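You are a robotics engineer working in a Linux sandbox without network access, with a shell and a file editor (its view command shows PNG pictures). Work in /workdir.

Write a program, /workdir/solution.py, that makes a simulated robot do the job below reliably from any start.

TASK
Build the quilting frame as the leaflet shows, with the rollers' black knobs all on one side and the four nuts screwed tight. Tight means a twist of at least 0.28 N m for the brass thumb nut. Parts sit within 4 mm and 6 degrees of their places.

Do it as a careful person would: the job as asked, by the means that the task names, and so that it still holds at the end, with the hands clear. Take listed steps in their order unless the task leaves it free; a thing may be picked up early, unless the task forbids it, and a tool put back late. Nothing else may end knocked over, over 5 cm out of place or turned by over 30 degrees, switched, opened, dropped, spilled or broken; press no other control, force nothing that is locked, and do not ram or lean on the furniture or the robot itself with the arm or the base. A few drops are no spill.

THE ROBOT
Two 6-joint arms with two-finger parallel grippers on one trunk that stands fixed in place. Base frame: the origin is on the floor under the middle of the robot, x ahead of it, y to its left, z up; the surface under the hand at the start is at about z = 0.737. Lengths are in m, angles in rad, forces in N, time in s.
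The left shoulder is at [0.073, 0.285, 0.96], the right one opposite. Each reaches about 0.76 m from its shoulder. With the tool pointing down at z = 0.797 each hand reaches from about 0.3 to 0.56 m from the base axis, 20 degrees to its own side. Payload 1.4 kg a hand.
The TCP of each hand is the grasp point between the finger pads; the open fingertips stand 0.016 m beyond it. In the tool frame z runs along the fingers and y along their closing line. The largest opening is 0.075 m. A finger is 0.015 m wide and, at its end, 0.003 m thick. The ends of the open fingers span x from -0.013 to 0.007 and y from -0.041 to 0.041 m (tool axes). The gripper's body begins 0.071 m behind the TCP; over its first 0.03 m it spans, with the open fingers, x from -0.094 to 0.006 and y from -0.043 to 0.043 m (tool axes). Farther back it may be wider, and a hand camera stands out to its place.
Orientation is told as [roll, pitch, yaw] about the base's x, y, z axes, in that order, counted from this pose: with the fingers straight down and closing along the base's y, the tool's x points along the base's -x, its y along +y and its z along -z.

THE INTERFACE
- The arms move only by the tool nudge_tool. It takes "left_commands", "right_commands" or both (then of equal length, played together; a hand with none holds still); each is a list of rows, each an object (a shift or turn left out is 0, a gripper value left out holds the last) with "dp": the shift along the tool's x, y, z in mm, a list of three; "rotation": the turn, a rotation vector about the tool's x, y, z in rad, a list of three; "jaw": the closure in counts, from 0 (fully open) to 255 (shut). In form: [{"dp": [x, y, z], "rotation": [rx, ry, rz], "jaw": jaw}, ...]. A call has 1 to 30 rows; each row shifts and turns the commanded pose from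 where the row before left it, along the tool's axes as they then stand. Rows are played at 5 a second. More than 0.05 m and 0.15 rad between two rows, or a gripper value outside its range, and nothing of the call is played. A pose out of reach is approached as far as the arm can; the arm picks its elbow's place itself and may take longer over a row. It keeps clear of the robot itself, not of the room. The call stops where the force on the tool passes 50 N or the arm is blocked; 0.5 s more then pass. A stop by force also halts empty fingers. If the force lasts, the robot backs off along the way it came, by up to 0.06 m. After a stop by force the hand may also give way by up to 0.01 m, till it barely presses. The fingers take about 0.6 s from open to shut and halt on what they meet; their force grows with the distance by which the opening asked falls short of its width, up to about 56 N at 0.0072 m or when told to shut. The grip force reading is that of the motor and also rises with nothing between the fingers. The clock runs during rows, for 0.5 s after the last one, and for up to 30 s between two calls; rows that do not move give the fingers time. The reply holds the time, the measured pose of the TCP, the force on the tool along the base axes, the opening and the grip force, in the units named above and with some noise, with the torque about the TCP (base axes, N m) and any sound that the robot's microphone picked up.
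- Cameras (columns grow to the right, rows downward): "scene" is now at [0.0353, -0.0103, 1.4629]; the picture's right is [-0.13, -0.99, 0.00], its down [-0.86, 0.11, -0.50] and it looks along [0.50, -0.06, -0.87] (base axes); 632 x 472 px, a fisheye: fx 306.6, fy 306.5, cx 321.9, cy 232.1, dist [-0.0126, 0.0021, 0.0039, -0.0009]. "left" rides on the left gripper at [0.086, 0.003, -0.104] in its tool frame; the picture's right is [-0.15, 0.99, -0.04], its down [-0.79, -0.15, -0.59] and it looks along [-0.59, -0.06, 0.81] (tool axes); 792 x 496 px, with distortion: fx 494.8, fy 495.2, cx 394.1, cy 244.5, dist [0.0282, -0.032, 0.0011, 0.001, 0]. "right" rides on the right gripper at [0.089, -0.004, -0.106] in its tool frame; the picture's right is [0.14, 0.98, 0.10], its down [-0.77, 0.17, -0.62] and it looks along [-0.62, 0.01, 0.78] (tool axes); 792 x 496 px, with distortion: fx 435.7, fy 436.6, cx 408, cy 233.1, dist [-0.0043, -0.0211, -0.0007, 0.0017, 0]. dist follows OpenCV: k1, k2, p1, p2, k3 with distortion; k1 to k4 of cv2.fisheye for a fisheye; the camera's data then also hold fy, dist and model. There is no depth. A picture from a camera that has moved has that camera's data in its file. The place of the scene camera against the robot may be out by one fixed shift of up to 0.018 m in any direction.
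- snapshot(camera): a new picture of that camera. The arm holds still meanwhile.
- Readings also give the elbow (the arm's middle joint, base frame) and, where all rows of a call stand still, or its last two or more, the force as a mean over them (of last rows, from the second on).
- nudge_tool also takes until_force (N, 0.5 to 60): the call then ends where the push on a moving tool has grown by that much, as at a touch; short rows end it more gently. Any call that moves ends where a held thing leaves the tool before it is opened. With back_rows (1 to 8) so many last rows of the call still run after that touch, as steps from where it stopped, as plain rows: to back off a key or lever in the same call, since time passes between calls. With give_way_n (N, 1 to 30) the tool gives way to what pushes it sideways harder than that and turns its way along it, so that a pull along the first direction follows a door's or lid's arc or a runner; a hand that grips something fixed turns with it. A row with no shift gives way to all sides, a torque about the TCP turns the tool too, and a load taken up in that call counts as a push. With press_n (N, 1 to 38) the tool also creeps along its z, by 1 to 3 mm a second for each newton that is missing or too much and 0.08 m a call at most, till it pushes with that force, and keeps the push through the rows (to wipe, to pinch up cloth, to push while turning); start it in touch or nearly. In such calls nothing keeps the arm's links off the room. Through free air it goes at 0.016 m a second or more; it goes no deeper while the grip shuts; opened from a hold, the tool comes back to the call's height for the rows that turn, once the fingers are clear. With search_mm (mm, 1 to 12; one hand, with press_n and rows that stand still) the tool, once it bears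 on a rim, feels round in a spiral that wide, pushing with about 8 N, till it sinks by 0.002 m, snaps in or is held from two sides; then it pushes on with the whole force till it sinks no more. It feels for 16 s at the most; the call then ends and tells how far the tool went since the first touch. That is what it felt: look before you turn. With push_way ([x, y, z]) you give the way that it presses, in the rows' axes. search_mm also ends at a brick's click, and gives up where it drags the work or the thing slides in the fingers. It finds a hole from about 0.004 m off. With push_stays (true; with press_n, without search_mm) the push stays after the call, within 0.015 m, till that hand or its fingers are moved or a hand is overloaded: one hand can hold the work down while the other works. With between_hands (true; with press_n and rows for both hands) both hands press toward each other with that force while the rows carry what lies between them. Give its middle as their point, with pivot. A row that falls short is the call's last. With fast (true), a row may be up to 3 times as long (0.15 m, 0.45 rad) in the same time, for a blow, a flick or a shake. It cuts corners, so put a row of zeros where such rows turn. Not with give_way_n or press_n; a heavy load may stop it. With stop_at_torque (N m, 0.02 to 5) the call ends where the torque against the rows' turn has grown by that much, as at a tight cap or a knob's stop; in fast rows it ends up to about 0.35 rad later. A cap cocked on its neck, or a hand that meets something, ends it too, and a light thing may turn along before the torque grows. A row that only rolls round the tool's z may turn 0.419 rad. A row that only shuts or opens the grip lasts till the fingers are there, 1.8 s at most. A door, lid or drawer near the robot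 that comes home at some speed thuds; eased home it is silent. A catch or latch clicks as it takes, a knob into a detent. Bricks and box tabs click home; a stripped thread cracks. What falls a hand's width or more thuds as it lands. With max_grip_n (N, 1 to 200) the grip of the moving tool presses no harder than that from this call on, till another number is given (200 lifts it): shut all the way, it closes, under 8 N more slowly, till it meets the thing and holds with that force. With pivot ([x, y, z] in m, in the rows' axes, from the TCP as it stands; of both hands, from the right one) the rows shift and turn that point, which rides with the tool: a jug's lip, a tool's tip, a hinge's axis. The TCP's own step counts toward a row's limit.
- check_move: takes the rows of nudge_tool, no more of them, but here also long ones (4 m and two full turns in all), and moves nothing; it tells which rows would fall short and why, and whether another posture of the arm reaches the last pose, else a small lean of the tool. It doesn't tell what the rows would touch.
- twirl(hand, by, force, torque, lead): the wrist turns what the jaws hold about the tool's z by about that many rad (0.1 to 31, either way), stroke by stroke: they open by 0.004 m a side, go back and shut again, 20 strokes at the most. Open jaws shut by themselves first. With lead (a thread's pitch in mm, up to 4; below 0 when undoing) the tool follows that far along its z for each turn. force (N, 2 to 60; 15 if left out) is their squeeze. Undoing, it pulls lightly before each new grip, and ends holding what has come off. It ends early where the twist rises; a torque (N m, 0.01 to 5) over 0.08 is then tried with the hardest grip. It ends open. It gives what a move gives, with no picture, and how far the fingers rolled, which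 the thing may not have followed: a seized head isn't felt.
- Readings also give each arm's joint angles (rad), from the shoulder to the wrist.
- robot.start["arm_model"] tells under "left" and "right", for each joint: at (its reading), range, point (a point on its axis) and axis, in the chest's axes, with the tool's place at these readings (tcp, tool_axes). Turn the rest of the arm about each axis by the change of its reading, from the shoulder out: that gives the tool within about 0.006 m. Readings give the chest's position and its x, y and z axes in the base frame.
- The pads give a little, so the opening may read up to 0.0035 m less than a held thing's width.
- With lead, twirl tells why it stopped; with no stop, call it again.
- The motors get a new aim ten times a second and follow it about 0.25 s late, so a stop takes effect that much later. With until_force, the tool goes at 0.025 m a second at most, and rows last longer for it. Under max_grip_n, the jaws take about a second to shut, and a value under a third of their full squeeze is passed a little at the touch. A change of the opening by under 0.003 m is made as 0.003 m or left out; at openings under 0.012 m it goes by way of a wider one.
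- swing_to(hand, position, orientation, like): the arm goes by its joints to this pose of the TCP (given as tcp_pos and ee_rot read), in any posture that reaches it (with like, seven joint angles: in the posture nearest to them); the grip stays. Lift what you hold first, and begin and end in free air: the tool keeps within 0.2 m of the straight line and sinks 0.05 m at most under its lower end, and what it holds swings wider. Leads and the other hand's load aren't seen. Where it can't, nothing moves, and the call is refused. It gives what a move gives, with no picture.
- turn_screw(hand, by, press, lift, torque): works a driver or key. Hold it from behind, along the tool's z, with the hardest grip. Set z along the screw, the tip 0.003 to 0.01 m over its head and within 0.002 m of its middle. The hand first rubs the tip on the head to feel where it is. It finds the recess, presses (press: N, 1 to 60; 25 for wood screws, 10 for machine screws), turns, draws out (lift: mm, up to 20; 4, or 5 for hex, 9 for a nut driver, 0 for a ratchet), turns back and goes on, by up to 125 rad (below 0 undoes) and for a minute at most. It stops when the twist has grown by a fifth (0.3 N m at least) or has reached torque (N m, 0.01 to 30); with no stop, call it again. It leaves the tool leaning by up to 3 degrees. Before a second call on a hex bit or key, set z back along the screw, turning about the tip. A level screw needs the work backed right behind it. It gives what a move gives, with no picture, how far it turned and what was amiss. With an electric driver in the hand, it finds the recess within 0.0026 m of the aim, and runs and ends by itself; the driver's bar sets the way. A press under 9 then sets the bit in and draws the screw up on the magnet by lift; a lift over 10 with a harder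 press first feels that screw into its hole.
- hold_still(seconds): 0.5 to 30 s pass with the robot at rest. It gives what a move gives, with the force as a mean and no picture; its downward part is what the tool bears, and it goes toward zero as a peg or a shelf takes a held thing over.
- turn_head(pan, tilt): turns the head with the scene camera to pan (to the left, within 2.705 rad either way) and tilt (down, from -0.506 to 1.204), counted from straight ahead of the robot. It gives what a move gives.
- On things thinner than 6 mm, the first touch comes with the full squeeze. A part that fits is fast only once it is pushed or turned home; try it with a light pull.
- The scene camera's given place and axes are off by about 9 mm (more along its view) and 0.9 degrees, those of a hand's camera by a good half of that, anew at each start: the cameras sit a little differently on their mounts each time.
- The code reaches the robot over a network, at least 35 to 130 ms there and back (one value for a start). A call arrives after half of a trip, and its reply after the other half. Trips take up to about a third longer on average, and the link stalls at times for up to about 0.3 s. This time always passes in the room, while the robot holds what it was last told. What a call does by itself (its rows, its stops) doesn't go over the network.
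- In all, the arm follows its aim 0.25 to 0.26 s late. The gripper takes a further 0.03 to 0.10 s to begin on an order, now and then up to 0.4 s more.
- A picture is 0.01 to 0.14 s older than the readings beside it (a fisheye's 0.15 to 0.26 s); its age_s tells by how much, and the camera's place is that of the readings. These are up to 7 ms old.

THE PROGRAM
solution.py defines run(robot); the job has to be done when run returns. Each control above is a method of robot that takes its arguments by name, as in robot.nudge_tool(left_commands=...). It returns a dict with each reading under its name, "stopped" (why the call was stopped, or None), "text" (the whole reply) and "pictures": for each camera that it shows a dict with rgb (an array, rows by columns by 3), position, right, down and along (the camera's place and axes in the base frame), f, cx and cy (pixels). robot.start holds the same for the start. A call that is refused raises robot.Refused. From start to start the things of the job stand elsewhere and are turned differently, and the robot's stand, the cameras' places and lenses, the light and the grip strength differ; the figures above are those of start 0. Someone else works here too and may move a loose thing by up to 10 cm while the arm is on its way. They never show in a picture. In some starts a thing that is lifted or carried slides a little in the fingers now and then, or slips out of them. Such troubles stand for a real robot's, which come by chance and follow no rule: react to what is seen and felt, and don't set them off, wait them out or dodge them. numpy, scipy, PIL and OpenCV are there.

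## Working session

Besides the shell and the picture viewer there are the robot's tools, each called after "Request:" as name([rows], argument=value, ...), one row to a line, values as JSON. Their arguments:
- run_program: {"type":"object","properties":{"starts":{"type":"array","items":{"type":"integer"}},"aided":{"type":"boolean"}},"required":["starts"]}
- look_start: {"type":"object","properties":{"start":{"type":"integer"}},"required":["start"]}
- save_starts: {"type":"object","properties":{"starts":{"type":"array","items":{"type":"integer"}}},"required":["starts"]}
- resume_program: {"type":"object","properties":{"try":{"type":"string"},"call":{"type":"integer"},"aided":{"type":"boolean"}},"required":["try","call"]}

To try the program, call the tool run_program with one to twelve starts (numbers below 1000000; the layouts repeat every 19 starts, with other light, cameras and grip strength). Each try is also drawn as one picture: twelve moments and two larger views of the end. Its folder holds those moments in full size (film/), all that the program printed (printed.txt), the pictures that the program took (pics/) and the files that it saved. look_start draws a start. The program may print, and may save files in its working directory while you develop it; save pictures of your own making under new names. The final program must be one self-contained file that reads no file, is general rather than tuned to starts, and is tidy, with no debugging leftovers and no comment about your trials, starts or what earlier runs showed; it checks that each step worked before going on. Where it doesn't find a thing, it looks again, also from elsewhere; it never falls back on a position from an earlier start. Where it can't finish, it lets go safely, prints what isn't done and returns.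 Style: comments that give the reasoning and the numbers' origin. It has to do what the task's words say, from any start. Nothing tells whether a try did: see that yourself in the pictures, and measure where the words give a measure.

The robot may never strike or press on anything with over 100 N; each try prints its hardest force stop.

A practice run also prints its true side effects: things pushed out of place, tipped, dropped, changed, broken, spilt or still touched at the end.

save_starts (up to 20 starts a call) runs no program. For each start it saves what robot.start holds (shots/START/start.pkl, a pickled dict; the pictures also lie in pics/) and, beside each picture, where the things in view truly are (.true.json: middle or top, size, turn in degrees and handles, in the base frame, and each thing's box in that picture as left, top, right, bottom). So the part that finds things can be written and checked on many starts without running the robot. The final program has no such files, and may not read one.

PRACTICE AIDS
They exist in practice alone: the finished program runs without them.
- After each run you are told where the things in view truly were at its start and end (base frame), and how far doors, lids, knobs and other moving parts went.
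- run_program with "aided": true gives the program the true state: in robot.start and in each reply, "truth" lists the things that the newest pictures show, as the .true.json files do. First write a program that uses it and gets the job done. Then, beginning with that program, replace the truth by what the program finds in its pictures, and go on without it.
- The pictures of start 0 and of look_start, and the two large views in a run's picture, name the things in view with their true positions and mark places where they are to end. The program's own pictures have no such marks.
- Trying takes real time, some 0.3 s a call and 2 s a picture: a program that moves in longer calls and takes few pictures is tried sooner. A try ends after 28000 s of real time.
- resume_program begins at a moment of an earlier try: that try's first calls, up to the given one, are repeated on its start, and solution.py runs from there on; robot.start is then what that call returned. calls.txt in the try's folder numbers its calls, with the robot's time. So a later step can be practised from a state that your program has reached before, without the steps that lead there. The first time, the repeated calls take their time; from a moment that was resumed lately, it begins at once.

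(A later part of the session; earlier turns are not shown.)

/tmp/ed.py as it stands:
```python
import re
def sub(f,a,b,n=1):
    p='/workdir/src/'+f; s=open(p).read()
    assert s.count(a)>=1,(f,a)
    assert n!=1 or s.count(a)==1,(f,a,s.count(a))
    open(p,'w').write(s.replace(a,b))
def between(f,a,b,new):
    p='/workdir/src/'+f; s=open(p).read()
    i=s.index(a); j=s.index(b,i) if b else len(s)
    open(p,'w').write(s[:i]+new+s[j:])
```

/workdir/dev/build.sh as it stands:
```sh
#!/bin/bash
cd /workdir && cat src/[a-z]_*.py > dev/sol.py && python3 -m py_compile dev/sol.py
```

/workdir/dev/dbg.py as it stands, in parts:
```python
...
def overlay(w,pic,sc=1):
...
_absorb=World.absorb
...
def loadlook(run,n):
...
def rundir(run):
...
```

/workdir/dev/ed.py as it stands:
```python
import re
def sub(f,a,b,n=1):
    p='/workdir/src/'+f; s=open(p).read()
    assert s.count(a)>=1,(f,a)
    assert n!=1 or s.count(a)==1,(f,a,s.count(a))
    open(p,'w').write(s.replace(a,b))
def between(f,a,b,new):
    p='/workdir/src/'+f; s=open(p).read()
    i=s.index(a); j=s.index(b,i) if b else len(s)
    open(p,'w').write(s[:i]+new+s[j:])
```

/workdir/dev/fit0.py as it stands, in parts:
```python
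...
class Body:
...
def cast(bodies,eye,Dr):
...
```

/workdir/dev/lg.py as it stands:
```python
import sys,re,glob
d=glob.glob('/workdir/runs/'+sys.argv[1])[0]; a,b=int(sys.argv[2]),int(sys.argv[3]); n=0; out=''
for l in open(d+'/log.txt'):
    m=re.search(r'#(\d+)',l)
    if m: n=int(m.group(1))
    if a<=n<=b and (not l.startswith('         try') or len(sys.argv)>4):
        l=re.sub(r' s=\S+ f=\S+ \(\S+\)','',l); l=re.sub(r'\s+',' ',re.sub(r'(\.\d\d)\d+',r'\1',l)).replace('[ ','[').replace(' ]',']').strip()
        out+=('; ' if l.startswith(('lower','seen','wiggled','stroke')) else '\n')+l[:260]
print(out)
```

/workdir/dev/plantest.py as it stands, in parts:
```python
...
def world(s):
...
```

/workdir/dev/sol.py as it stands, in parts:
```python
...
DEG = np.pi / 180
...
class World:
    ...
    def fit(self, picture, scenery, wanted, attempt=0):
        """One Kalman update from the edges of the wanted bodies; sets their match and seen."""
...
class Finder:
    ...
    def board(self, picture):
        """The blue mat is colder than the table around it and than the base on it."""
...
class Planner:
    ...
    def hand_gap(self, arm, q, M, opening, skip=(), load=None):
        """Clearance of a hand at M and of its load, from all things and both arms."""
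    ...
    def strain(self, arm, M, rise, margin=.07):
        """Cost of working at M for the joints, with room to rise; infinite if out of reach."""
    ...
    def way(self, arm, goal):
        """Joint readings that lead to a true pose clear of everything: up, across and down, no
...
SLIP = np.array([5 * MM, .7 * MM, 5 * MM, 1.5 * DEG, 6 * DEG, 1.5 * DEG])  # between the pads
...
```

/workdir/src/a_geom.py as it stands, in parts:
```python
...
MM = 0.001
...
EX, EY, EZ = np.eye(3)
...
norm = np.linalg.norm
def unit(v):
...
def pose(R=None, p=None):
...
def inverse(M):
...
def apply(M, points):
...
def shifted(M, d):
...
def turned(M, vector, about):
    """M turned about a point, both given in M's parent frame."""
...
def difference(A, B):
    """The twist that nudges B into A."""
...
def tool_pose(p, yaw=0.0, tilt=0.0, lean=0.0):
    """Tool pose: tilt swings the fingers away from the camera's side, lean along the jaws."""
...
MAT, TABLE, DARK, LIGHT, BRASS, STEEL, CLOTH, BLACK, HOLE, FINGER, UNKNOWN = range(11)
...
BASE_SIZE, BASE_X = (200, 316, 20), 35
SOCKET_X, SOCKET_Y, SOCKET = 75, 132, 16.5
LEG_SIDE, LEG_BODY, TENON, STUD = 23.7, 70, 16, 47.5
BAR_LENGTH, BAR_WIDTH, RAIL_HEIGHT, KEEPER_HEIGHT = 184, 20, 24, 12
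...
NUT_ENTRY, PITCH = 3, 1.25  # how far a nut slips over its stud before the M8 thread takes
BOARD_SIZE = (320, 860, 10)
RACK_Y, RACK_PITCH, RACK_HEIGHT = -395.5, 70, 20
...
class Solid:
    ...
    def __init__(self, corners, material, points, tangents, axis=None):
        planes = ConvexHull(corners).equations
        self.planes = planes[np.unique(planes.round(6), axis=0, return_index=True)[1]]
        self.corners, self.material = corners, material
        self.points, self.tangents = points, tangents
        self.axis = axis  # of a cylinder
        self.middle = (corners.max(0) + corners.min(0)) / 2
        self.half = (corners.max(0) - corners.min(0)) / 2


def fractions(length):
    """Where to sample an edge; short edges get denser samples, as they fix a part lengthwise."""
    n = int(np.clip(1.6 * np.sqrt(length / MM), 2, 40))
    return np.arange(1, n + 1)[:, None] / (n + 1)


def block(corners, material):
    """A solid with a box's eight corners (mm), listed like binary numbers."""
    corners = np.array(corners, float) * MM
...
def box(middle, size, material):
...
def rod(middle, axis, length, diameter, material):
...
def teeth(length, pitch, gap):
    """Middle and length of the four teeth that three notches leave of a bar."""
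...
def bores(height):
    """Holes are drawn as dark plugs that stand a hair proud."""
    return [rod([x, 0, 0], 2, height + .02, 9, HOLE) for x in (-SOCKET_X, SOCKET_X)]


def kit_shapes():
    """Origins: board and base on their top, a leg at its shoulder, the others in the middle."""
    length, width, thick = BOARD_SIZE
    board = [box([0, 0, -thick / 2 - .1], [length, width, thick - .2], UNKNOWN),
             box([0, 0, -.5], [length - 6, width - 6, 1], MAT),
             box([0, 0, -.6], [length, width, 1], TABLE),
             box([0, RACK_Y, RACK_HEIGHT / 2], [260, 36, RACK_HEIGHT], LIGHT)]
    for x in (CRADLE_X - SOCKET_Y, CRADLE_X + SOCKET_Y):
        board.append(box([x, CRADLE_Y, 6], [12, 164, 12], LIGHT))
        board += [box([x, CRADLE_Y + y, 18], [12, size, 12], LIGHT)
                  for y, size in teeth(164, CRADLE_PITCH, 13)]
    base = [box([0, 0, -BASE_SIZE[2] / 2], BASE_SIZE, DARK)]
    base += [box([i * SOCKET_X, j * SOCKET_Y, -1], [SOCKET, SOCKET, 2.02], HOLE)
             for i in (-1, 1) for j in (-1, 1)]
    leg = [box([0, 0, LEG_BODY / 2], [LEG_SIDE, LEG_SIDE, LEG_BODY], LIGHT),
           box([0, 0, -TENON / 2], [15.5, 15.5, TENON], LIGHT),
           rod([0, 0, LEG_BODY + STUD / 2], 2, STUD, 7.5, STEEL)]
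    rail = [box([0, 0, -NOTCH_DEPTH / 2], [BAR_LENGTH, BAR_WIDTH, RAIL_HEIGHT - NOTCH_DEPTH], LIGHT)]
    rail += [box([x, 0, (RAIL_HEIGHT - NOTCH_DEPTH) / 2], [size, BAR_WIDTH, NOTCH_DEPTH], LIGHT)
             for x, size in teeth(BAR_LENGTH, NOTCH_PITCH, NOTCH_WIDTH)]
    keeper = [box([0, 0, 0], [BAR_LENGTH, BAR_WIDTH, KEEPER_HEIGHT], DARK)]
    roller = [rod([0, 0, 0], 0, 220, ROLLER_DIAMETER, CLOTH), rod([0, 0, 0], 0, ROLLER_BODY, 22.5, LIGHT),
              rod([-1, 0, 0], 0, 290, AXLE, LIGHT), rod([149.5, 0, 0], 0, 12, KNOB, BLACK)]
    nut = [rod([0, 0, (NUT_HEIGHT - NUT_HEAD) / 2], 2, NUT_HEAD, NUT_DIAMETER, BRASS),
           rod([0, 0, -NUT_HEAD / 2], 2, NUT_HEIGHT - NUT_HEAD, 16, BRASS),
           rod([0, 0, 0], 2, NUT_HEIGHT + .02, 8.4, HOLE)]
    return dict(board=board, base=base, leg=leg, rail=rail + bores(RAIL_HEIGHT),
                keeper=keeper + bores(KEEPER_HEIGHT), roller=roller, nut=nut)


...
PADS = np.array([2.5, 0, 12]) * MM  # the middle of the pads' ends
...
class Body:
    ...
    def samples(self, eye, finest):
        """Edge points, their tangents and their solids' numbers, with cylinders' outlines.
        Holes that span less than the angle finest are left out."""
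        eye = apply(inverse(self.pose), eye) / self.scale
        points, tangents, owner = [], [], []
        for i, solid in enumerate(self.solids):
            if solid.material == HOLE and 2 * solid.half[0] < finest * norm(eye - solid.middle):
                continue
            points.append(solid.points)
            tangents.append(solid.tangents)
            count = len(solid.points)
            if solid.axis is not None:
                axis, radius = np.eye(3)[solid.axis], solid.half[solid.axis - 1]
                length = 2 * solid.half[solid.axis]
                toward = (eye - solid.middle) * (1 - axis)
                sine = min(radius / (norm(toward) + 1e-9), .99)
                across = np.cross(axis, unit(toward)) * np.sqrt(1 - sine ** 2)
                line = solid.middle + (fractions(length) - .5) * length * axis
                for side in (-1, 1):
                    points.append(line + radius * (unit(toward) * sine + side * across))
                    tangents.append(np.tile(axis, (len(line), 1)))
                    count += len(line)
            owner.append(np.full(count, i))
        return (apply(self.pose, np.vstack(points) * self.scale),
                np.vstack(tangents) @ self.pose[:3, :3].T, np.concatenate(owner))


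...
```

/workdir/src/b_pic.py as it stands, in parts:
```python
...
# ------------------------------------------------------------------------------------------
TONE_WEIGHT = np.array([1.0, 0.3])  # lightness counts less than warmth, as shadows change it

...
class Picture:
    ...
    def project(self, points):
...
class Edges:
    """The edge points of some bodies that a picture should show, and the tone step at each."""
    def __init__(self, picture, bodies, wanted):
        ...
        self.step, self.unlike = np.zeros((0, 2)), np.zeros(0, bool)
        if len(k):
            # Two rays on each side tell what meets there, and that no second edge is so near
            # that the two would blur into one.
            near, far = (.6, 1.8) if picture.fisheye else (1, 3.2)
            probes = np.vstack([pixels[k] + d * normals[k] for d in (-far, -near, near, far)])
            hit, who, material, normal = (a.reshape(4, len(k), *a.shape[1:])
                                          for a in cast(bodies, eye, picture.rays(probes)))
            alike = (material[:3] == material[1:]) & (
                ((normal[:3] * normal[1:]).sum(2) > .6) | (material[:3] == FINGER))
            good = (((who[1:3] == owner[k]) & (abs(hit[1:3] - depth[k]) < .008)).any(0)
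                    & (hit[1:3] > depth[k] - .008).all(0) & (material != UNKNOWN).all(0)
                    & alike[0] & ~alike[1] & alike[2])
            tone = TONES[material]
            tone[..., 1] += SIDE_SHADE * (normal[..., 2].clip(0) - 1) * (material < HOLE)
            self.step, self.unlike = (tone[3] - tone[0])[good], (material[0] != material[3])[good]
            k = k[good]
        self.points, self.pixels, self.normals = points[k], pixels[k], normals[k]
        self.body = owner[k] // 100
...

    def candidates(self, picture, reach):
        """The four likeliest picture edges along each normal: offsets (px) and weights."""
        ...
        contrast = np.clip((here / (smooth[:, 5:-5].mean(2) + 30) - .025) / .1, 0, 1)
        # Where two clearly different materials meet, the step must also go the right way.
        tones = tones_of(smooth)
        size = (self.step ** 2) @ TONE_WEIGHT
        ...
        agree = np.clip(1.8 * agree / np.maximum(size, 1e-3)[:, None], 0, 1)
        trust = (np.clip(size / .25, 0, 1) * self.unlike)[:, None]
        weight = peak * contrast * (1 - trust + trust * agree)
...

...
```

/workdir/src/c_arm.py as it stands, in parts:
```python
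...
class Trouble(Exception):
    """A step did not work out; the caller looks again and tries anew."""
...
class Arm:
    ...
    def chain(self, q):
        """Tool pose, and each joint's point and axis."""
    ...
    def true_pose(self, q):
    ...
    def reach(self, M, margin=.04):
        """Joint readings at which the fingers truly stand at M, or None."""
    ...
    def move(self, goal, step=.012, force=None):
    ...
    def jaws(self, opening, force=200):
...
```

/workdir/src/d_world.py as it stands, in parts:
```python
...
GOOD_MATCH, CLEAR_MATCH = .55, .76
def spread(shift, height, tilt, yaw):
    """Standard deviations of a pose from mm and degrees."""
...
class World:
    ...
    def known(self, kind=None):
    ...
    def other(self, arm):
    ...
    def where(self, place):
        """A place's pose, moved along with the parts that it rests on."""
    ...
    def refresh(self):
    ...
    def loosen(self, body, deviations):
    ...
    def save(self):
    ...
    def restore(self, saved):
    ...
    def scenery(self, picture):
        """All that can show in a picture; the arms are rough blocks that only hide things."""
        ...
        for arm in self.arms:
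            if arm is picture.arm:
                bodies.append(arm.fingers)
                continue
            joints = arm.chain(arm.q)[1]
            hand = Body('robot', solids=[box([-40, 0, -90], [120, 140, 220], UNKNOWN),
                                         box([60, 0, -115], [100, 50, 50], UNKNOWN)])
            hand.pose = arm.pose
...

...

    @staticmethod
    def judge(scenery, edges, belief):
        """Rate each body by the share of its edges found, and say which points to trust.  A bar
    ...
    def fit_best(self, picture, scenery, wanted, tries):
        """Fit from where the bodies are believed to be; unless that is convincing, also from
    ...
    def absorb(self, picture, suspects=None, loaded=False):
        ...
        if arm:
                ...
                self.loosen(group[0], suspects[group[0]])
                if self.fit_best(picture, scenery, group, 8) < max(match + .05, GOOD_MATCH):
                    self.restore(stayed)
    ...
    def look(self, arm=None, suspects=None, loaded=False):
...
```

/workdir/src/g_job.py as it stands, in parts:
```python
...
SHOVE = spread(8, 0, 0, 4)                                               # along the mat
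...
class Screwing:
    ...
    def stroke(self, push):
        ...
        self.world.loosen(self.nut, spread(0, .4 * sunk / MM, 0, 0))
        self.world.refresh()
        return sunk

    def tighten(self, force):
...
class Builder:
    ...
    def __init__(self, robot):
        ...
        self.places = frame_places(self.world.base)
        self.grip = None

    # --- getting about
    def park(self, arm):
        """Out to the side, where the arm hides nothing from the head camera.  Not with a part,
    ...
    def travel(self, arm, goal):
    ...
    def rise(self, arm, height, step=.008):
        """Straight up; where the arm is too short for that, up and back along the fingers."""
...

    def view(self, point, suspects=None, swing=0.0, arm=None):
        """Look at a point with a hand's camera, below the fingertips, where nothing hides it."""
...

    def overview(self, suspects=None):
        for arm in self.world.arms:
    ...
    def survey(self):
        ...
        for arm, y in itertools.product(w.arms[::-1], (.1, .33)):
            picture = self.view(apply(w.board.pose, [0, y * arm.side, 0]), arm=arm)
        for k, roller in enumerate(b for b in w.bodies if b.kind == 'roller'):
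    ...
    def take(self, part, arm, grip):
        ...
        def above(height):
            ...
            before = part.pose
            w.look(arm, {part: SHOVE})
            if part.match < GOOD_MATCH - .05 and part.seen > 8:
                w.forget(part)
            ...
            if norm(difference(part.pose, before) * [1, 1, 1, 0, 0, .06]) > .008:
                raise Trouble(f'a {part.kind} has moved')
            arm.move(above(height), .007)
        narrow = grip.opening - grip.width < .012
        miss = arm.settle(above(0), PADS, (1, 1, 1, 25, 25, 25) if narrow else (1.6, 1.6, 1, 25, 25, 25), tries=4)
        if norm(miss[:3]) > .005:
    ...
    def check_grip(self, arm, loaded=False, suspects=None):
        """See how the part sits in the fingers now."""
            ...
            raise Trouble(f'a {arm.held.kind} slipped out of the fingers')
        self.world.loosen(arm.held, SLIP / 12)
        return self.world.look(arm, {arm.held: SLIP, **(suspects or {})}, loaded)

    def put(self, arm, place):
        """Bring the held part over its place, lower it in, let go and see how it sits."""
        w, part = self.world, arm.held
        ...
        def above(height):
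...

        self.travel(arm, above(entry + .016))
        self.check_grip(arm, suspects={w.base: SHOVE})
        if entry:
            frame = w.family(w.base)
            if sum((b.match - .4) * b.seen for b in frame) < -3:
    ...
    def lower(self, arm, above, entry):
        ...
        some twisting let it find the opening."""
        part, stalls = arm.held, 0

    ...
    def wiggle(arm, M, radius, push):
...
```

View /workdir/pics/a.png

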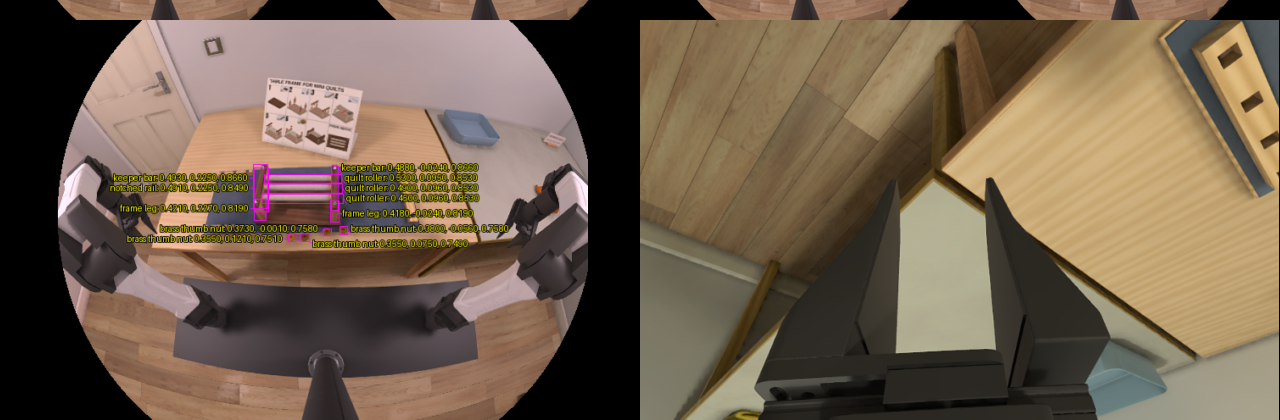

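```bash
cd /workdir && cp -r src /tmp/src_bak2 && cat > dev/held.py <<'E'
"""first look after each take: match as believed, and where a loosened fit goes"""
import sys,re; sys.path.insert(0,'/workdir/dev')
from dbg import *
import dbg
def firsts(kind,runs,nth=(0,)):
    for run in runs:
        c=None
        for l in open(rundir(run)+'/log.txt'):
            if l.startswith('TAKE'): c=0 if l.split()[1]==kind else None
            if 'ERR' in l and c is not None:
                if c in nth: yield run,int(l.split()[1][1:])
                c+=1
RUNS=['023_start%d'%s for s in(116,121,126,128,131,132)]
if __name__=='__main__':
  for kind in sys.argv[1:]:
    R=[]
    for run,n in firsts(kind,RUNS):
        w,pic,a,k=loadlook(run,n); dbg._absorb(w,pic); b=pic.arm.held; m0,s0,r0=b.match,b.seen,b.relative
        w.loosen(b,SLIP); w.fit(pic,w.scenery(pic),[b]); w.loosen(b,SLIP); w.fit(pic,w.scenery(pic),[b]); e=difference(b.relative,r0)
        R.append([np.arccos(abs(r0[2,2]))/DEG,m0*100,s0,b.match*100,*e[:3]*1000,*e[3:]/DEG])
    R=np.array(sorted(R)); print(kind,len(R)); print(R[R[:,0]>33] if kind=='leg' else ''); print('mean',R.mean(0),'\nstd ',R.std(0),'min',R[:,1].min().round())
E
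python3 dev/held.py leg rail keeper roller nut
```

```text
leg 27
[[36.7 70.1 74.8 69.3 -0.1 -0.1  0.1 -0.  -0.1 -0.1]
 [37.  77.8 38.7 78.3  1.1 -0.1 -0.8  0.   0.7 -0.1]
 [37.  68.2 71.5 66.2 -0.4  0.1  0.3  0.  -0.4  0.2]
 [37.1 77.5 36.4 75.4  0.5  0.  -0.4 -0.1  0.3 -0.1]
 [37.2 78.9 81.  78.  -0.1 -0.   0.  -0.2 -0.1 -0.4]
 [37.4 61.7 54.8 67.9  1.9  0.4 -2.5 -0.3 -0.2  0.1]
 [37.5 74.9 62.4 76.7 -0.2 -0.1  0.2  0.2 -0.1  0.2]
 [37.5 64.9 51.2 64.5 -0.2 -0.1  0.2 -0.1 -0.2 -0.3]
 [37.9 58.2 59.  61.5 -0.5 -0.2  0.5  0.5 -0.3  0.4]
 [43.1 76.4 76.1 77.2 -0.1  0.   0.1 -0.1 -0.2 -0. ]
 [51.6 80.  63.7 81.5 -0.2  0.   0.4 -0.  -0.4 -0. ]
 [51.9 83.2 57.3 84.1  0.4 -0.  -0.3  0.3  1.6  0.4]
 [52.3 81.3 59.7 80.9 -0.1  0.2  0.2 -1.  -0.2 -0.7]
 [53.1 84.3 57.1 84.1  0.5 -0.  -0.5  0.2  1.   0.1]
 [53.3 84.7 50.4 85.8 -0.1  0.2  0.1 -0.3  0.4 -0. ]
 [60.  84.7 71.  84.7  0.2 -0.  -0.4 -0.2  0.3 -0.1]
 [66.5 83.2 34.  85.1 -0.3  0.1  0.8 -0.  -1.7  0. ]]
mean [36.2 74.1 62.5 75.2 -0.   0.   0.1 -0.   0.  -0. ] 
std  [14.2  7.3 12.6  6.9  0.6  0.2  0.9  0.3  0.6  0.3] min 58.0
rail 10

mean [ 19.1  70.7 105.3  71.2  -0.1  -0.    0.1  -0.   -0.1   0. ] 
std  [ 6.8  5.5 18.8  5.3  0.2  0.   0.2  0.3  0.1  0.1] min 61.0
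keeper 13

mean [31.2 83.5 63.7 84.   0.   0.   0.1  0.   0.   0. ] 
std  [13.9  3.3 23.9  3.5  0.2  0.1  0.4  0.4  0.1  0.3] min 76.0
roller 15

mean [15.4 83.3 60.8 83.6  0.2  0.  -0.1 -0.  -0.  -0. ] 
std  [1.9 3.  4.6 3.3 1.2 0.  0.5 0.  0.2 0. ] min 76.0
nut 15

mean [20.6 82.7 45.4 82.9 -0.   0.   0.  -0.   0.1  0. ] 
std  [9.2 4.1 4.5 4.3 0.6 0.1 0.9 0.5 0.9 0.2] min 75.0
```

```bash
cd /workdir && python3 - <<'E'
import sys; sys.path.insert(0,'/workdir/dev')
from ed import *
sub('a_geom.py',"""            points.append(solid.points)
            tangents.append(solid.tangents)
""","""            wooden = solid.axis is None and solid.material in (DARK, LIGHT)
            points.append(solid.rounded(eye) if wooden else solid.points)
            tangents.append(solid.tangents)
""")
sub('a_geom.py',"""        self.half = (corners.max(0) - corners.min(0)) / 2

""","""        self.half = (corners.max(0) - corners.min(0)) / 2

    def rounded(self, eye):
        \"\"\"Where a box's edges show from an eye if they are rounded off.\"\"\"
        outward = np.sign(self.points - self.middle) * (abs(self.tangents) < .5)
        grazing = np.cross(self.tangents, self.points - eye) * outward
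        grazing /= norm(grazing, axis=1, keepdims=True) + 1e-12
        outline = grazing.min(1, keepdims=True) * grazing.max(1, keepdims=True) == 0
        return self.points + ROUNDING * MM * outward * (np.where(outline, abs(grazing), np.sqrt(.5)) - 1)

""")
sub('a_geom.py',"BOARD_SIZE = (320, 860, 10)","BOARD_SIZE, ROUNDING = (320, 860, 10), 1")
sub('b_pic.py',"""            alike = (material[:3] == material[1:]) & (
                ((normal[:3] * normal[1:]).sum(2) > .6) | (material[:3] == FINGER))
            good = (((who[1:3] == owner[k]) & (abs(hit[1:3] - depth[k]) < .008)).any(0)
                    & (hit[1:3] > depth[k] - .008).all(0) & (material != UNKNOWN).all(0)
                    & alike[0] & ~alike[1] & alike[2])
""","""            alike = (material[:3] == material[1:]) & (
                ((normal[:3] * normal[1:]).sum(2) > .6) | (material[:3] == FINGER))
            good = (((who[1:3] == owner[k]) & (abs(hit[1:3] - depth[k]) < .008)).any(0)
                    & (hit[1:3] > depth[k] - .008).all(0) & (material != UNKNOWN).all(0)
                    & alike[0] & ~alike[1] & alike[2])
""")
E
grep -n "samples" src/*.py
```

```text
src/a_geom.py:148:    """Where to sample an edge; short edges get denser samples, as they fix a part lengthwise."""
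src/a_geom.py:251:    def samples(self, eye, finest):
src/b_pic.py:73:        parts = [(i, *b.samples(eye, 5 / picture.focal[0])) for i, b in enumerate(bodies) if b in wanted]
```

```bash
cd /workdir && python3 - <<'E'
import sys; sys.path.insert(0,'/workdir/dev')
from ed import *
between('a_geom.py',"    def rounded(self, eye):","\n\ndef fractions",'''    def insets(self, eye):
        """How far from the samples the edges show, as those of wooden blocks are rounded off."""
        if self.axis is not None or self.material not in (DARK, LIGHT):
            return 0 * self.points
        outward = np.sign(self.points - self.middle) * (abs(self.tangents) < .5)
        grazing = np.cross(self.tangents, self.points - eye) * outward
        grazing /= norm(grazing, axis=1, keepdims=True) + 1e-12
        outline = abs(grazing.sum(1, keepdims=True)) > 1
        return ROUNDING * MM * outward * (np.where(outline, abs(grazing), np.sqrt(.5)) - 1)
''')
between('a_geom.py',"    def samples(self, eye, finest):","\n\nDECK =",'''    def samples(self, eye, finest):
        """Edge points, with cylinders' outlines, their tangents, insets and solids' numbers.
        Holes that span less than the angle finest are left out."""
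        eye, pieces = apply(inverse(self.pose), eye) / self.scale, []
        for i, solid in enumerate(self.solids):
            if solid.material == HOLE and 2 * solid.half[0] < finest * norm(eye - solid.middle):
                continue
            pieces.append((solid.points, solid.tangents, solid.insets(eye), [i] * len(solid.points)))
            if solid.axis is not None:
                axis, radius = np.eye(3)[solid.axis], solid.half[solid.axis - 1]
                length = 2 * solid.half[solid.axis]
                toward = (eye - solid.middle) * (1 - axis)
                sine = min(radius / (norm(toward) + 1e-9), .99)
                across = np.cross(axis, unit(toward)) * np.sqrt(1 - sine ** 2)
                line = solid.middle + (fractions(length) - .5) * length * axis
                pieces += [(line + radius * (unit(toward) * sine + side * across), 0 * line + axis,
                            0 * line, [i] * len(line)) for side in (-1, 1)]
        points, tangents, insets, owner = (np.concatenate(column) for column in zip(*pieces))
        R = self.pose[:3, :3]
        return apply(self.pose, points * self.scale), tangents @ R.T, insets @ R.T, owner
''')
sub('b_pic.py',"""        parts = [(i, *b.samples(eye, 5 / picture.focal[0])) for i, b in enumerate(bodies) if b in wanted]
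        points = np.vstack([p[1] for p in parts])
        owner = np.concatenate([100 * p[0] + p[3] for p in parts])
        pixels = picture.project(points)
        along = picture.project(points + 1e-4 * np.vstack([p[2] for p in parts])) - pixels
""","""        samples = [b.samples(eye, 5 / picture.focal[0]) for b in wanted]
        points, tangents, insets, owner = (np.concatenate(column) for column in zip(*samples))
        owner += np.repeat([100 * bodies.index(b) for b in wanted], [len(s[0]) for s in samples])
        pixels = picture.project(points)
        along = picture.project(points + 1e-4 * tangents) - pixels
""")
sub('b_pic.py',"self.points, self.pixels, self.normals = points[k], pixels[k], normals[k]","""self.points, self.normals = (points + insets)[k], normals[k]
        self.pixels = picture.project(self.points)""")
sub('b_pic.py',"""            alike = (material[:3] == material[1:]) & (
                ((normal[:3] * normal[1:]).sum(2) > .6) | (material[:3] == FINGER))
""","""            same = material[:3] == material[1:]
            alike = same & (((normal[:3] * normal[1:]).sum(2) > .6) | (material[:3] == FINGER))
            # Close by, a side that is seen nearly edge on does not spoil the outline beside it.
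            alike |= same & ~same[1] & (depth[k] < NEAR)
""")
sub('b_pic.py',"TONE_WEIGHT =","NEAR = .25\nTONE_WEIGHT =")
E
dev/build.sh; cat > dev/calib.py <<'E'
import sys; sys.path.insert(0,'/workdir/dev')
from held import *
kind=sys.argv[1]; D=[]
for run,n in list(firsts(kind,RUNS,(0,) if kind=='leg' else (0,2)))[:22]:
    w,pic,a,k=loadlook(run,n); dbg._absorb(w,pic); b=pic.arm.held; w.loosen(b,[.7e-3,.3e-3,.7e-3,.004,.004,.004]); D.append((w,pic,b,w.save()))
def shape(p):
    if kind=='leg': return [box([0,0,p['body']/2],[p['side'],p['side'],p['body']],LIGHT),box([0,0,-p['ten']/2],[p['tw'],p['tw'],p['ten']],LIGHT),rod([0,0,(p['body']+p['top'])/2],2,p['top']-p['body'],p['d'],STEEL)]
    if kind=='rail':
        r=[box([0,0,-p['nd']/2],[p['L'],p['W'],p['H']-p['nd']],LIGHT)]+[box([x,0,(p['H']-p['nd'])/2],[s,p['W'],p['nd']],LIGHT) for x,s in teeth(p['L'],p['np'],p['nw'])]
        return r+[rod([x,0,0],2,p['H']+.02,p['d'],HOLE) for x in(-75,75)]
P=dict(leg=dict(r=1,side=23.7,body=70,ten=16,tw=15.5,top=117.5,d=7.5),rail=dict(r=1,L=184,W=20,H=24,nd=12.4,np=42,nw=13.3,d=9))[kind]
def score(p):
    sol.ROUNDING=p['r']; S=shape(p); t=[]
    for w,pic,b,sv in D:
        w.restore(sv); b.solids=S; scn=w.scenery(pic); w.fit(pic,scn,[b]); E=Edges(pic,scn,[b]); o,wt=E.candidates(pic,4)
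        t.append([(np.exp(-.5*(o/.9)**2)*(wt>.15)).max(1)@E.strength/E.strength.sum(),b.match])
    return np.mean(t,0)*100
for it in range(2):
    for k in P:
        ds=np.array([-.8,-.4,0,.4,.8]); v=np.array([score({**P,k:P[k]+d}) for d in ds]); c=np.polyfit(ds,v[:,0],2)
        P[k]=round(P[k]+(np.clip(-c[1]/2/c[0],-.8,.8) if c[0]<0 else ds[v[:,0].argmax()]),2); 
        if it: print(k,P[k],v[:,0],v[2,1].round(1),flush=True)
E
python3 dev/calib.py leg > /tmp/c1.txt 2>&1 & python3 dev/calib.py rail; wait; cat /tmp/c1.txt
```

```text
r 0.23 [74.3 76.4 76.4 74.5 72.2] 72.7
L 184.22 [74.5 75.8 76.8 77.7 78.2] 72.6
W 20.15 [63.8 73.4 78.2 75.8 65.6] 72.8
H 24.06 [77.9 78.3 78.4 78.2 77.9] 73.0
nd 13.39 [76.5 77.5 78.4 79.2 79.9] 73.0
np 42.15 [77.5 79.2 79.9 80.  79.7] 73.4
nw 14.76 [76.2 78.4 80.  81.  81.4] 73.8
d 9.63 [74.3 79.9 81.4 73.9 67.1] 75.2
r 0.94 [74.  75.2 76.5 77.2 77.1] 77.8
side 24.05 [61.3 69.9 77.2 75.9 67.7] 78.6
body 69.72 [73.8 76.5 77.5 77.3 75.2] 78.8
ten 16.17 [77.6 77.8 77.8 77.6 77.4] 79.0
tw 16.1 [76.5 77.3 77.8 77.5 76.9] 79.0
top 117.62 [75.1 76.8 77.8 77.5 75.4] 78.9
d 7.13 [65.9 74.1 77.9 74.5 65.6] 79.4
```

```bash
cd /workdir && cat > /tmp/z.py <<'E'
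import sys; sys.path.insert(0,'/workdir/dev')
from held import *
ims=[]
for run,n in list(firsts('rail',RUNS))[:9:3]:
    w,pic,a,k=loadlook(run,n); dbg._absorb(w,pic); b=pic.arm.held
    px=pic.size-1-pic.project(apply(b.pose,SKINS['rail']*w.scale)); sc=2.2
    im=overlay(w,pic,sc); lo=np.maximum(px.min(0)*sc-10,0).astype(int); hi=(px.max(0)*sc+10).astype(int); im=im[lo[1]:hi[1],lo[0]:hi[0]]
    if im.shape[0]>im.shape[1]: im=np.rot90(im)
    ims.append(cv2.copyMakeBorder(im[:,:1500].copy(),0,0,0,max(0,1500-im.shape[1]),0)); print(run,n,b.match)
cv2.imwrite('pics/a.png',np.vstack(ims))
E
python3 /tmp/z.py
```

```text
023_start116 162 0.7770112623911131
023_start121 196 0.6548915691979024
023_start128 207 0.7134510938696921
```

View /workdir/pics/a.png

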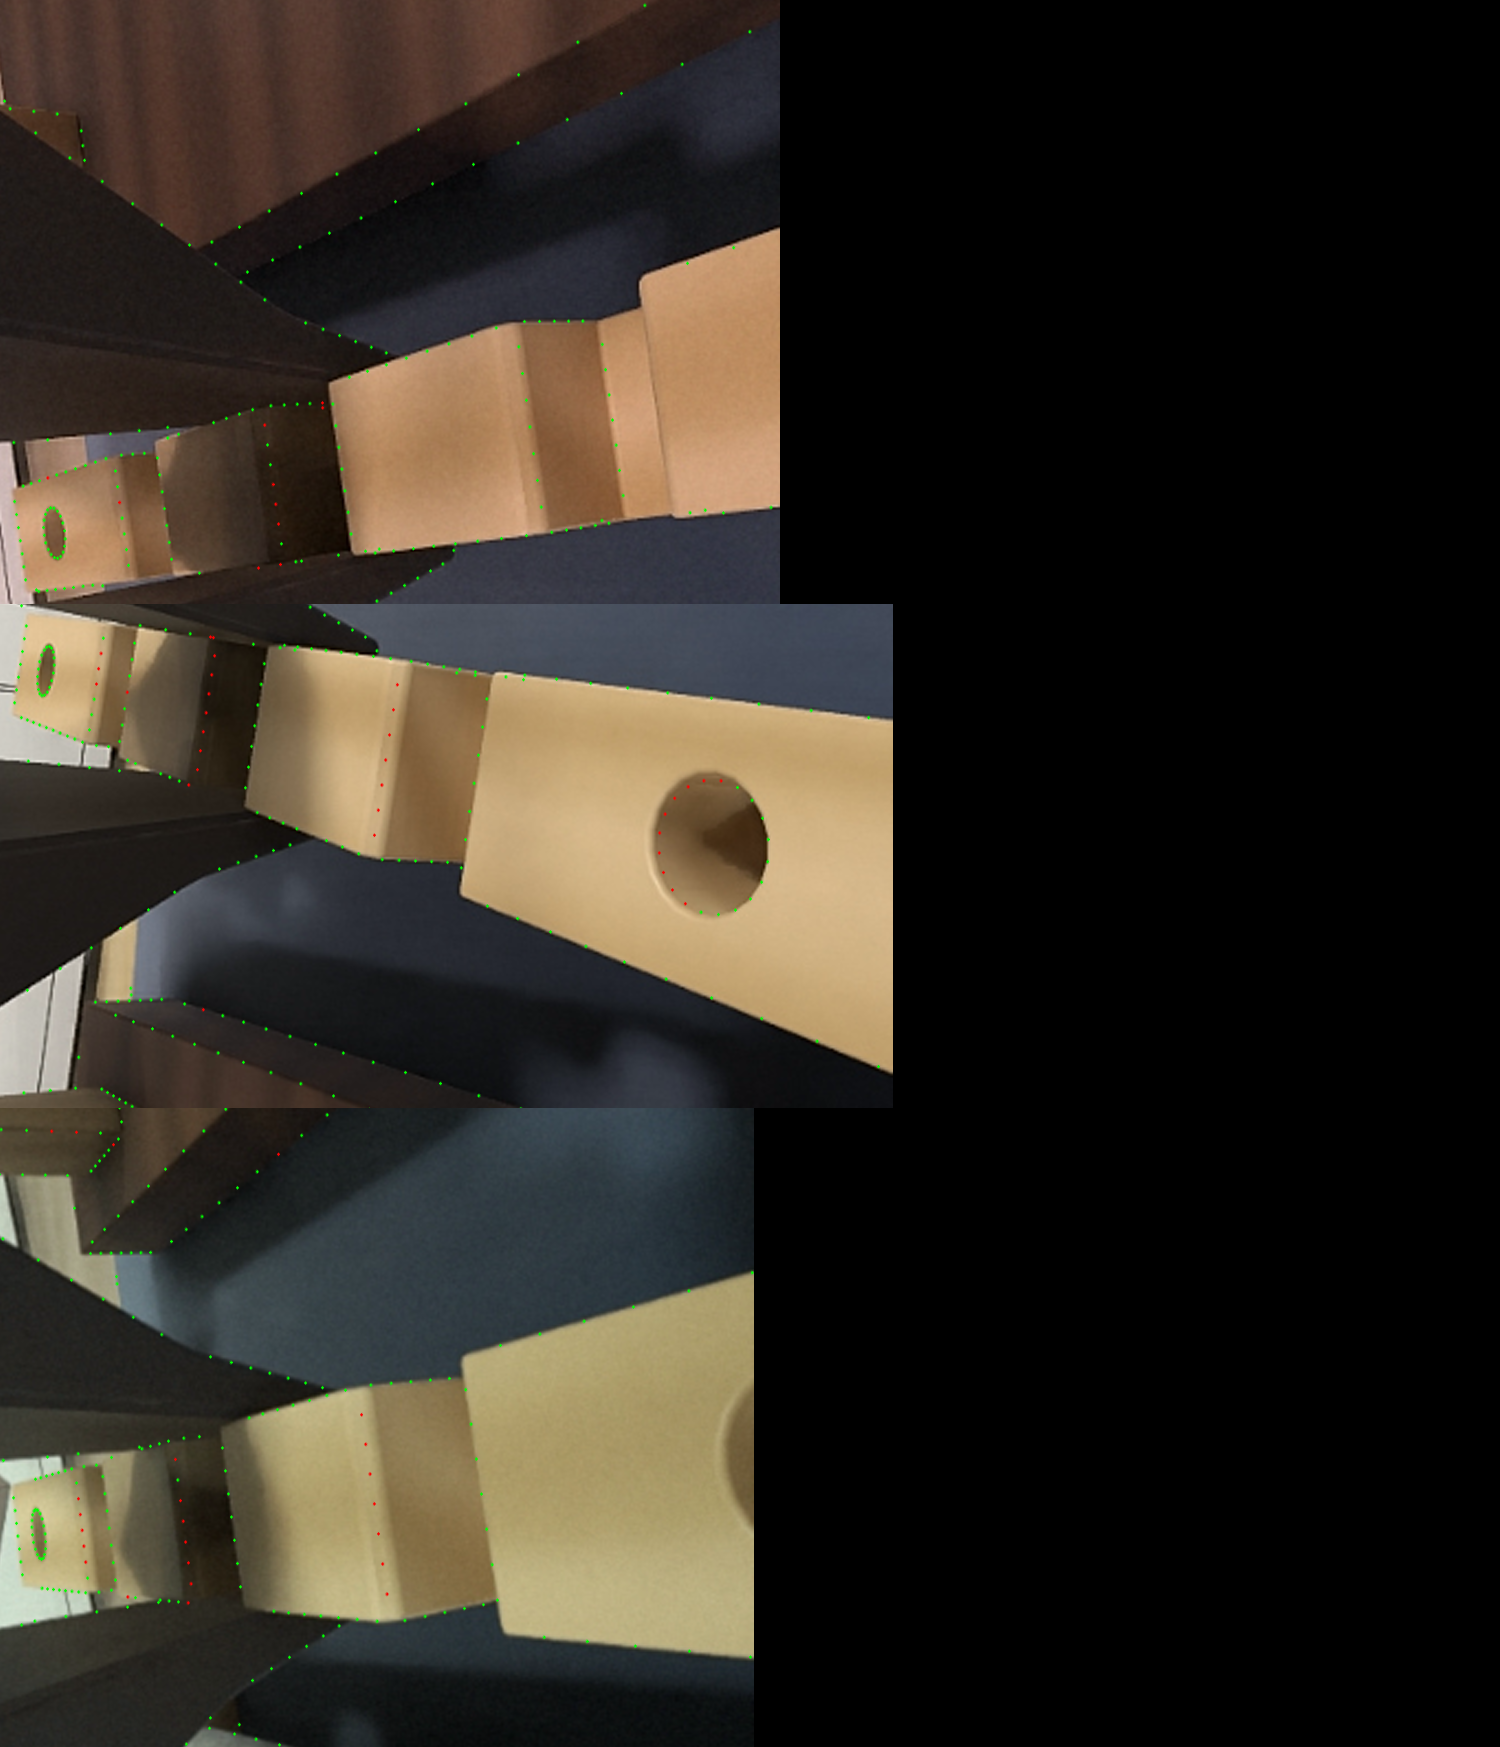

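```bash
cd /workdir && python3 - <<'E'
import sys; sys.path.insert(0,'/workdir/dev')
from ed import *
sub('a_geom.py',"(320, 860, 10), 1","(320, 860, 10), .8")
sub('a_geom.py',"= 23.7, 70, 16, 47.5","= 24, 70, 16, 47.7")
sub('a_geom.py',"[15.5, 15.5, TENON]","[TENON] * 3")
sub('a_geom.py',"2, STUD, 7.5, STEEL","2, STUD, 7.2, STEEL")
sub('a_geom.py',"height + .02, 9, HOLE","height + .02, 9.6, HOLE")
sub('a_geom.py',"75, 132, 16.5","75, 132, 16.8")
sub('b_pic.py',"""        # Where two clearly different materials meet, the step must also go the right way.
""","""        # Where two clearly different materials meet, the step must also go the right way,
        # unless glare has bleached one of them.
""")
sub('b_pic.py',"(np.clip(size / .25, 0, 1) * self.unlike)[:, None]","(np.clip(size / .25, 0, 1) * self.unlike * (smooth.max((1, 2)) < 240))[:, None]")
E
dev/build.sh; cat > dev/sliptest.py <<'E'
import sys; sys.path.insert(0,'/workdir/dev')
from held import *
for kind in sys.argv[1:]:
  R={k:[] for k in 'none down turn both'.split()}
  for run,n in list(firsts(kind,RUNS))+(list(firsts(kind,RUNS,(2,))) if kind!='leg' else []):
    for how in R:
        w,pic,a,k=loadlook(run,n); b=pic.arm.held; r0=b.relative; g=-pic.arm.pose[2,:3]; sg=(-1)**n
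        d,t=dict(none=(0,0),down=(4,0),turn=(0,5),both=(2,2))[how]
        b.relative=shifted(turned(r0,EY*t*sg*DEG,PADS),-g*d*MM); dbg._absorb(w,pic); scn=w.scenery(pic); m0=w.fit_best(pic,scn,[b],3)
        ends=np.array(dict(leg=[[0,0,-16]],nut=[[0,0,-7]],roller=[[132,0,0],[-132,0,0]]).get(kind,[[75,0,0],[-75,0,0]]))*w.mm
        err=lambda:norm((apply(b.pose,ends)-apply(pic.arm.pose@r0,ends))[:,:2],axis=1).max()*1000
        e0=err(); w.loosen(b,SLIP); m1=w.fit_best(pic,scn,[b],8); R[how].append([m0,m1-m0,e0,err()])
  for how,r in R.items():
    r=np.array(r); print(kind,how,'stay m %.2f..%.2f'%(r[:,0].min(),r[:,0].max()),*['thr%.2f: %d>2mm max%.0f'%(t,(e>2).sum(),e.max()) for t in(.05,.1,.15,.2) for e in [np.where((r[:,1]>t)&(r[:,0]<.76),r[:,3],r[:,2])]],'of',len(r),flush=True)
E
python3 dev/sliptest.py leg nut > /tmp/c1.txt 2>&1 & python3 dev/sliptest.py rail keeper roller; wait; cat /tmp/c1.txt
```

```text
rail none stay m 0.59..0.80 thr0.05: 0>2mm max1 thr0.10: 0>2mm max1 thr0.15: 0>2mm max1 thr0.20: 0>2mm max1 of 20
rail down stay m 0.61..0.80 thr0.05: 0>2mm max2 thr0.10: 0>2mm max2 thr0.15: 0>2mm max2 thr0.20: 0>2mm max2 of 20
rail turn stay m 0.15..0.81 thr0.05: 0>2mm max1 thr0.10: 0>2mm max1 thr0.15: 0>2mm max1 thr0.20: 0>2mm max1 of 20
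rail both stay m 0.59..0.80 thr0.05: 0>2mm max1 thr0.10: 0>2mm max1 thr0.15: 0>2mm max1 thr0.20: 0>2mm max1 of 20
keeper none stay m 0.69..0.88 thr0.05: 0>2mm max1 thr0.10: 0>2mm max1 thr0.15: 0>2mm max1 thr0.20: 0>2mm max1 of 23
keeper down stay m 0.48..0.88 thr0.05: 0>2mm max1 thr0.10: 0>2mm max1 thr0.15: 0>2mm max1 thr0.20: 0>2mm max1 of 23
keeper turn stay m 0.08..0.88 thr0.05: 0>2mm max1 thr0.10: 0>2mm max1 thr0.15: 0>2mm max1 thr0.20: 0>2mm max1 of 23
keeper both stay m 0.48..0.88 thr0.05: 0>2mm max1 thr0.10: 0>2mm max1 thr0.15: 0>2mm max1 thr0.20: 0>2mm max1 of 23
roller none stay m 0.74..0.86 thr0.05: 0>2mm max1 thr0.10: 0>2mm max1 thr0.15: 0>2mm max1 thr0.20: 0>2mm max1 of 30
roller down stay m 0.62..0.85 thr0.05: 0>2mm max1 thr0.10: 0>2mm max1 thr0.15: 0>2mm max1 thr0.20: 0>2mm max1 of 30
roller turn stay m 0.15..0.86 thr0.05: 0>2mm max1 thr0.10: 0>2mm max1 thr0.15: 0>2mm max1 thr0.20: 0>2mm max1 of 30
roller both stay m 0.73..0.86 thr0.05: 0>2mm max1 thr0.10: 0>2mm max2 thr0.15: 0>2mm max2 thr0.20: 0>2mm max2 of 30
leg none stay m 0.59..0.84 thr0.05: 2>2mm max3 thr0.10: 1>2mm max3 thr0.15: 0>2mm max1 thr0.20: 0>2mm max1 of 27
leg down stay m 0.45..0.84 thr0.05: 4>2mm max9 thr0.10: 3>2mm max9 thr0.15: 3>2mm max9 thr0.20: 2>2mm max9 of 27
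leg turn stay m 0.54..0.83 thr0.05: 12>2mm max6 thr0.10: 21>2mm max7 thr0.15: 24>2mm max7 thr0.20: 26>2mm max7 of 27
leg both stay m 0.57..0.83 thr0.05: 6>2mm max3 thr0.10: 6>2mm max3 thr0.15: 6>2mm max3 thr0.20: 6>2mm max3 of 27
nut none stay m 0.44..0.87 thr0.05: 0>2mm max1 thr0.10: 0>2mm max1 thr0.15: 0>2mm max1 thr0.20: 0>2mm max1 of 30
nut down stay m 0.12..0.87 thr0.05: 1>2mm max2 thr0.10: 1>2mm max2 thr0.15: 1>2mm max2 thr0.20: 1>2mm max2 of 30
nut turn stay m 0.43..0.85 thr0.05: 1>2mm max2 thr0.10: 1>2mm max2 thr0.15: 1>2mm max2 thr0.20: 1>2mm max2 of 30
nut both stay m 0.43..0.86 thr0.05: 1>2mm max2 thr0.10: 1>2mm max2 thr0.15: 1>2mm max2 thr0.20: 1>2mm max2 of 30
```

```bash
cd /workdir && python3 - <<'E'
import sys; sys.path.insert(0,'/workdir/dev')
from ed import *
sub('d_world.py',"max(match + .05, GOOD_MATCH)","max(match + .13, GOOD_MATCH)")
sub('d_world.py',"""            if arm is picture.arm:
                bodies.append(arm.fingers)
                continue
            joints = arm.chain(arm.q)[1]
            hand = Body('robot', solids=[box([-40, 0, -90], [120, 140, 220], UNKNOWN),
""","""            if arm is picture.arm or arm.held:
                bodies.append(arm.fingers)
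            if arm is picture.arm:
                continue
            joints = arm.chain(arm.q)[1]
            hand = Body('robot', solids=[box([-40, 0, -140 if arm.held else -90], [120, 140, 220], UNKNOWN),
""")
between('g_job.py',"    def view(self, point","    def overview",'''    def sight(self, point, stances):
        """Bring a hand to the best of some stances (cost, arm, yaw from its heading, tilt, camera's
        height over the board) that shows a point below the fingertips.  Returns its arm, or None."""
        w, options = self.world, []
        for cost, arm, yaw, tilt, height in stances:
            out = point[:2] - arm.foot
            M = tool_pose(0 * EZ, np.arctan2(out[1], out[0]) + yaw, tilt)
            ray = M[:3, :3] @ [-.44, 0, .9]
            eye = point + ray / ray[2] * (w.board.pose[2, 3] + height - point[2])
            M = shifted(M, eye - apply(M, arm.camera[:3, 3]))
            hidden = cast(w.known() + [DECK], eye, [point - eye])[0][0] < .88
            options.append((cost + self.planner.strain(arm, M, 0) + 2 * hidden, arm, M))
        for cost, arm, M in sorted(options, key=lambda option: option[0]):
            if cost < np.inf:
                self.park(w.other(arm))
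                if self.planner.hand_gap(arm, arm.reach(M), M, .075) > .02:
                    self.travel(arm, M)
                    if arm.opening < .07:
                        arm.jaws(.075)
                    return arm
        return None

    def view(self, point, suspects=None, swing=0.0, arms=None):
        """Look down at a point with a free hand's camera; with the head's if none gets there."""
        arm = self.sight(point, [((yaw - swing) ** 2 / 2 + tilt + 2 * norm(point[:2] - arm.foot), arm, yaw, tilt, .32)
                                 for arm in arms or self.world.arms if not arm.held
                                 for yaw in np.arange(-1.2, 1.3, .4) for tilt in (-.15, .1, .35)])
        return self.world.look(arm, suspects) if arm else self.overview(suspects)

    def watch(self, holder):
        """A hand's own camera cannot tell how a long part has swung toward it between the pads.
        So let the other hand look along the closing line; returns its arm, or None."""
        arm, point = self.world.other(holder), holder.held.pose[:3, 3]
        out, line = point[:2] - arm.foot, holder.pose[:2, 1] * np.sign(holder.pose[1, 1] * holder.side)
        best = np.arctan2(line[1], line[0]) - np.arctan2(out[1], out[0])
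        return self.sight(point, [(2 * off ** 2 + 4 * height + tilt, arm, best + off, tilt, height)
                                  for off in np.arange(-.9, 1, .15) for tilt in (.4, .55, .7) for height in (.2, .24, .28)])

''')
sub('g_job.py',"arm=arm)","arms=[arm])")
sub('g_job.py',"""        self.grip = None

""","""        self.grip = self.watcher = None

""")
sub('g_job.py',"""        self.world.refresh()
        self.park(self.world.other(arm))
""","""        self.watcher = None
        self.world.refresh()
        self.park(self.world.other(arm))
""")
sub('g_job.py',"""        self.world.loosen(arm.held, SLIP / 12)
        return self.world.look(arm, {arm.held: SLIP, **(suspects or {})}, loaded)
""","""        self.world.loosen(arm.held, SLIP / 12)
        for camera in filter(None, (self.watcher, arm)):
            slips = {} if self.watcher and camera is arm else {arm.held: SLIP}
            self.world.look(camera, {**slips, **(suspects or {})}, loaded and camera is arm)
""")
sub('g_job.py',"""        self.travel(arm, above(entry + .016))
        self.check_grip""","""        self.travel(arm, above(entry + .016))
        if entry and part.kind == 'leg':
            self.watcher = self.watch(arm)
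        self.check_grip""")
between('g_job.py',"        part, stalls = arm.held, 0","    @staticmethod\n    def wiggle",'''        part, stalls, lowest = arm.held, 0, np.inf

        def height():
            return (arm.true_pose(arm.q) @ part.relative - above(0) @ part.relative)[2, 3]

        while True:
            goal = max(height() - .011, -.003)
            arm.move(above(goal), .004, 0 * EZ)
            print('      lower', round(goal * 1000, 1), round(height() * 1000, 1))
            if goal > -.003 and height() < goal + .003:
                continue
            if not entry:
                return
            self.check_grip(arm, loaded=True)
            print('      seen', round(height() * 1000, 1))
            stalls += height() > lowest - .003
            lowest = min(lowest, height())
            # What is nearly home falls the rest of the way; a fingertip may be bearing on a roller.
            if height() < (np.clip(entry / 4, .002, .005) if stalls else .0012):
                return
            if stalls == 3:
                self.rise(arm, entry + .012 - height(), .004)
                raise Trouble(f'a {part.kind} does not go in')
            self.wiggle(arm, above(height()), .003 + .0015 * stalls, 3 + 3 * (height() < entry - .004))
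            self.world.loosen(self.world.base, spread(.5, 0, 0, .2))
            print('      wiggled', round(height() * 1000, 1))

''')
sub('g_job.py',"""            w.look(arm, {part: SHOVE})
""","""            w.look(arm, {w.base: SHOVE, part: SHOVE})
""")
sub('g_job.py',"""                raise Trouble(f'a {part.kind} has moved')
""","""                raise Trouble(f'a {part.kind} has moved')
            if self.planner.hand_gap(arm, arm.q, above(0), grip.opening) < -.002:
                raise Trouble(f'there is less room round a {part.kind} than it seemed')
""")
E
python3 dev/lg.py 023_start116 420 546 | grep -oE "stroke [0-9]+ \S+ \S+|bas1:[^ ]*\[[^]]*\]\[[^]]*\]" | tr '\n' ';' | sed 's/stroke//g'; echo; grep -hE "lower|seen|wiggled|TAKE" runs/023_start1{16,21,32}/log.txt | awk '/TAKE/{printf "\n%s ", $2} /seen/{printf "s%s ", $2} /wiggled/{printf "w%s ", $2}' | sort | tr '\n' '|'
```

```text
 0 7.3 7.3; 1 6.9 6.9; 2 6.5 6.5; 3 6.1 6.0; 4 5.5 5.6; 5 5.1 5.2; 6 5.0 4.8; 7 4.6 4.4; 8 4.2 4.0; 9 3.8 3.5; 10 3.6 3.1;; 11 3.2 2.7; 12 2.8 2.3; 13 2.4 1.9; 14 1.5 1.5; 15 1.1 1.0; 16 0.7 0.6; 17 0.3 0.2; 18 0.0 -0.2;
|keeper |keeper |keeper |keeper s-0.3 |keeper s0.1 |keeper s0.4 |keeper s0.6 |keeper s0.8 |keeper s1.2 |leg s-0.3 |leg s0.3 |leg s0.3 |leg s0.4 |leg s0.4 |leg s0.5 |leg s0.6 |leg s1.5 w1.6 |leg s14.5 w15.3 s14.5 w12.4 s4.4 w0.1 |leg s16.1 w14.4 s16.2 w15.1 s16.3 w5.7 s1.3 w-1.9 |leg s17.1 w16.6 s17.1 w8.1 s7.6 w1.5 |leg s3.5 w0.2 |nut |nut s-0.1 |nut s-0.1 |nut s-0.1 |nut s-0.3 |nut s-0.5 |nut s-0.6 |nut s-0.7 |nut s-1.0 |nut s-1.1 |nut s-1.2 |nut s0.1 |nut s4.2 w4.0 s3.9 w3.5 s4.5 w0.5 |rail |rail s-0.3 |rail s-0.5 |rail s-0.8 |rail s-1.0 |rail s0.2 |rail s0.5 |roller s-0.0 |roller s-0.1 |roller s-0.1 |roller s-0.2 |roller s-0.2 |roller s-0.3 |roller s-0.4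 |roller s-1.1 |roller s12.4 w-0.1 |
```

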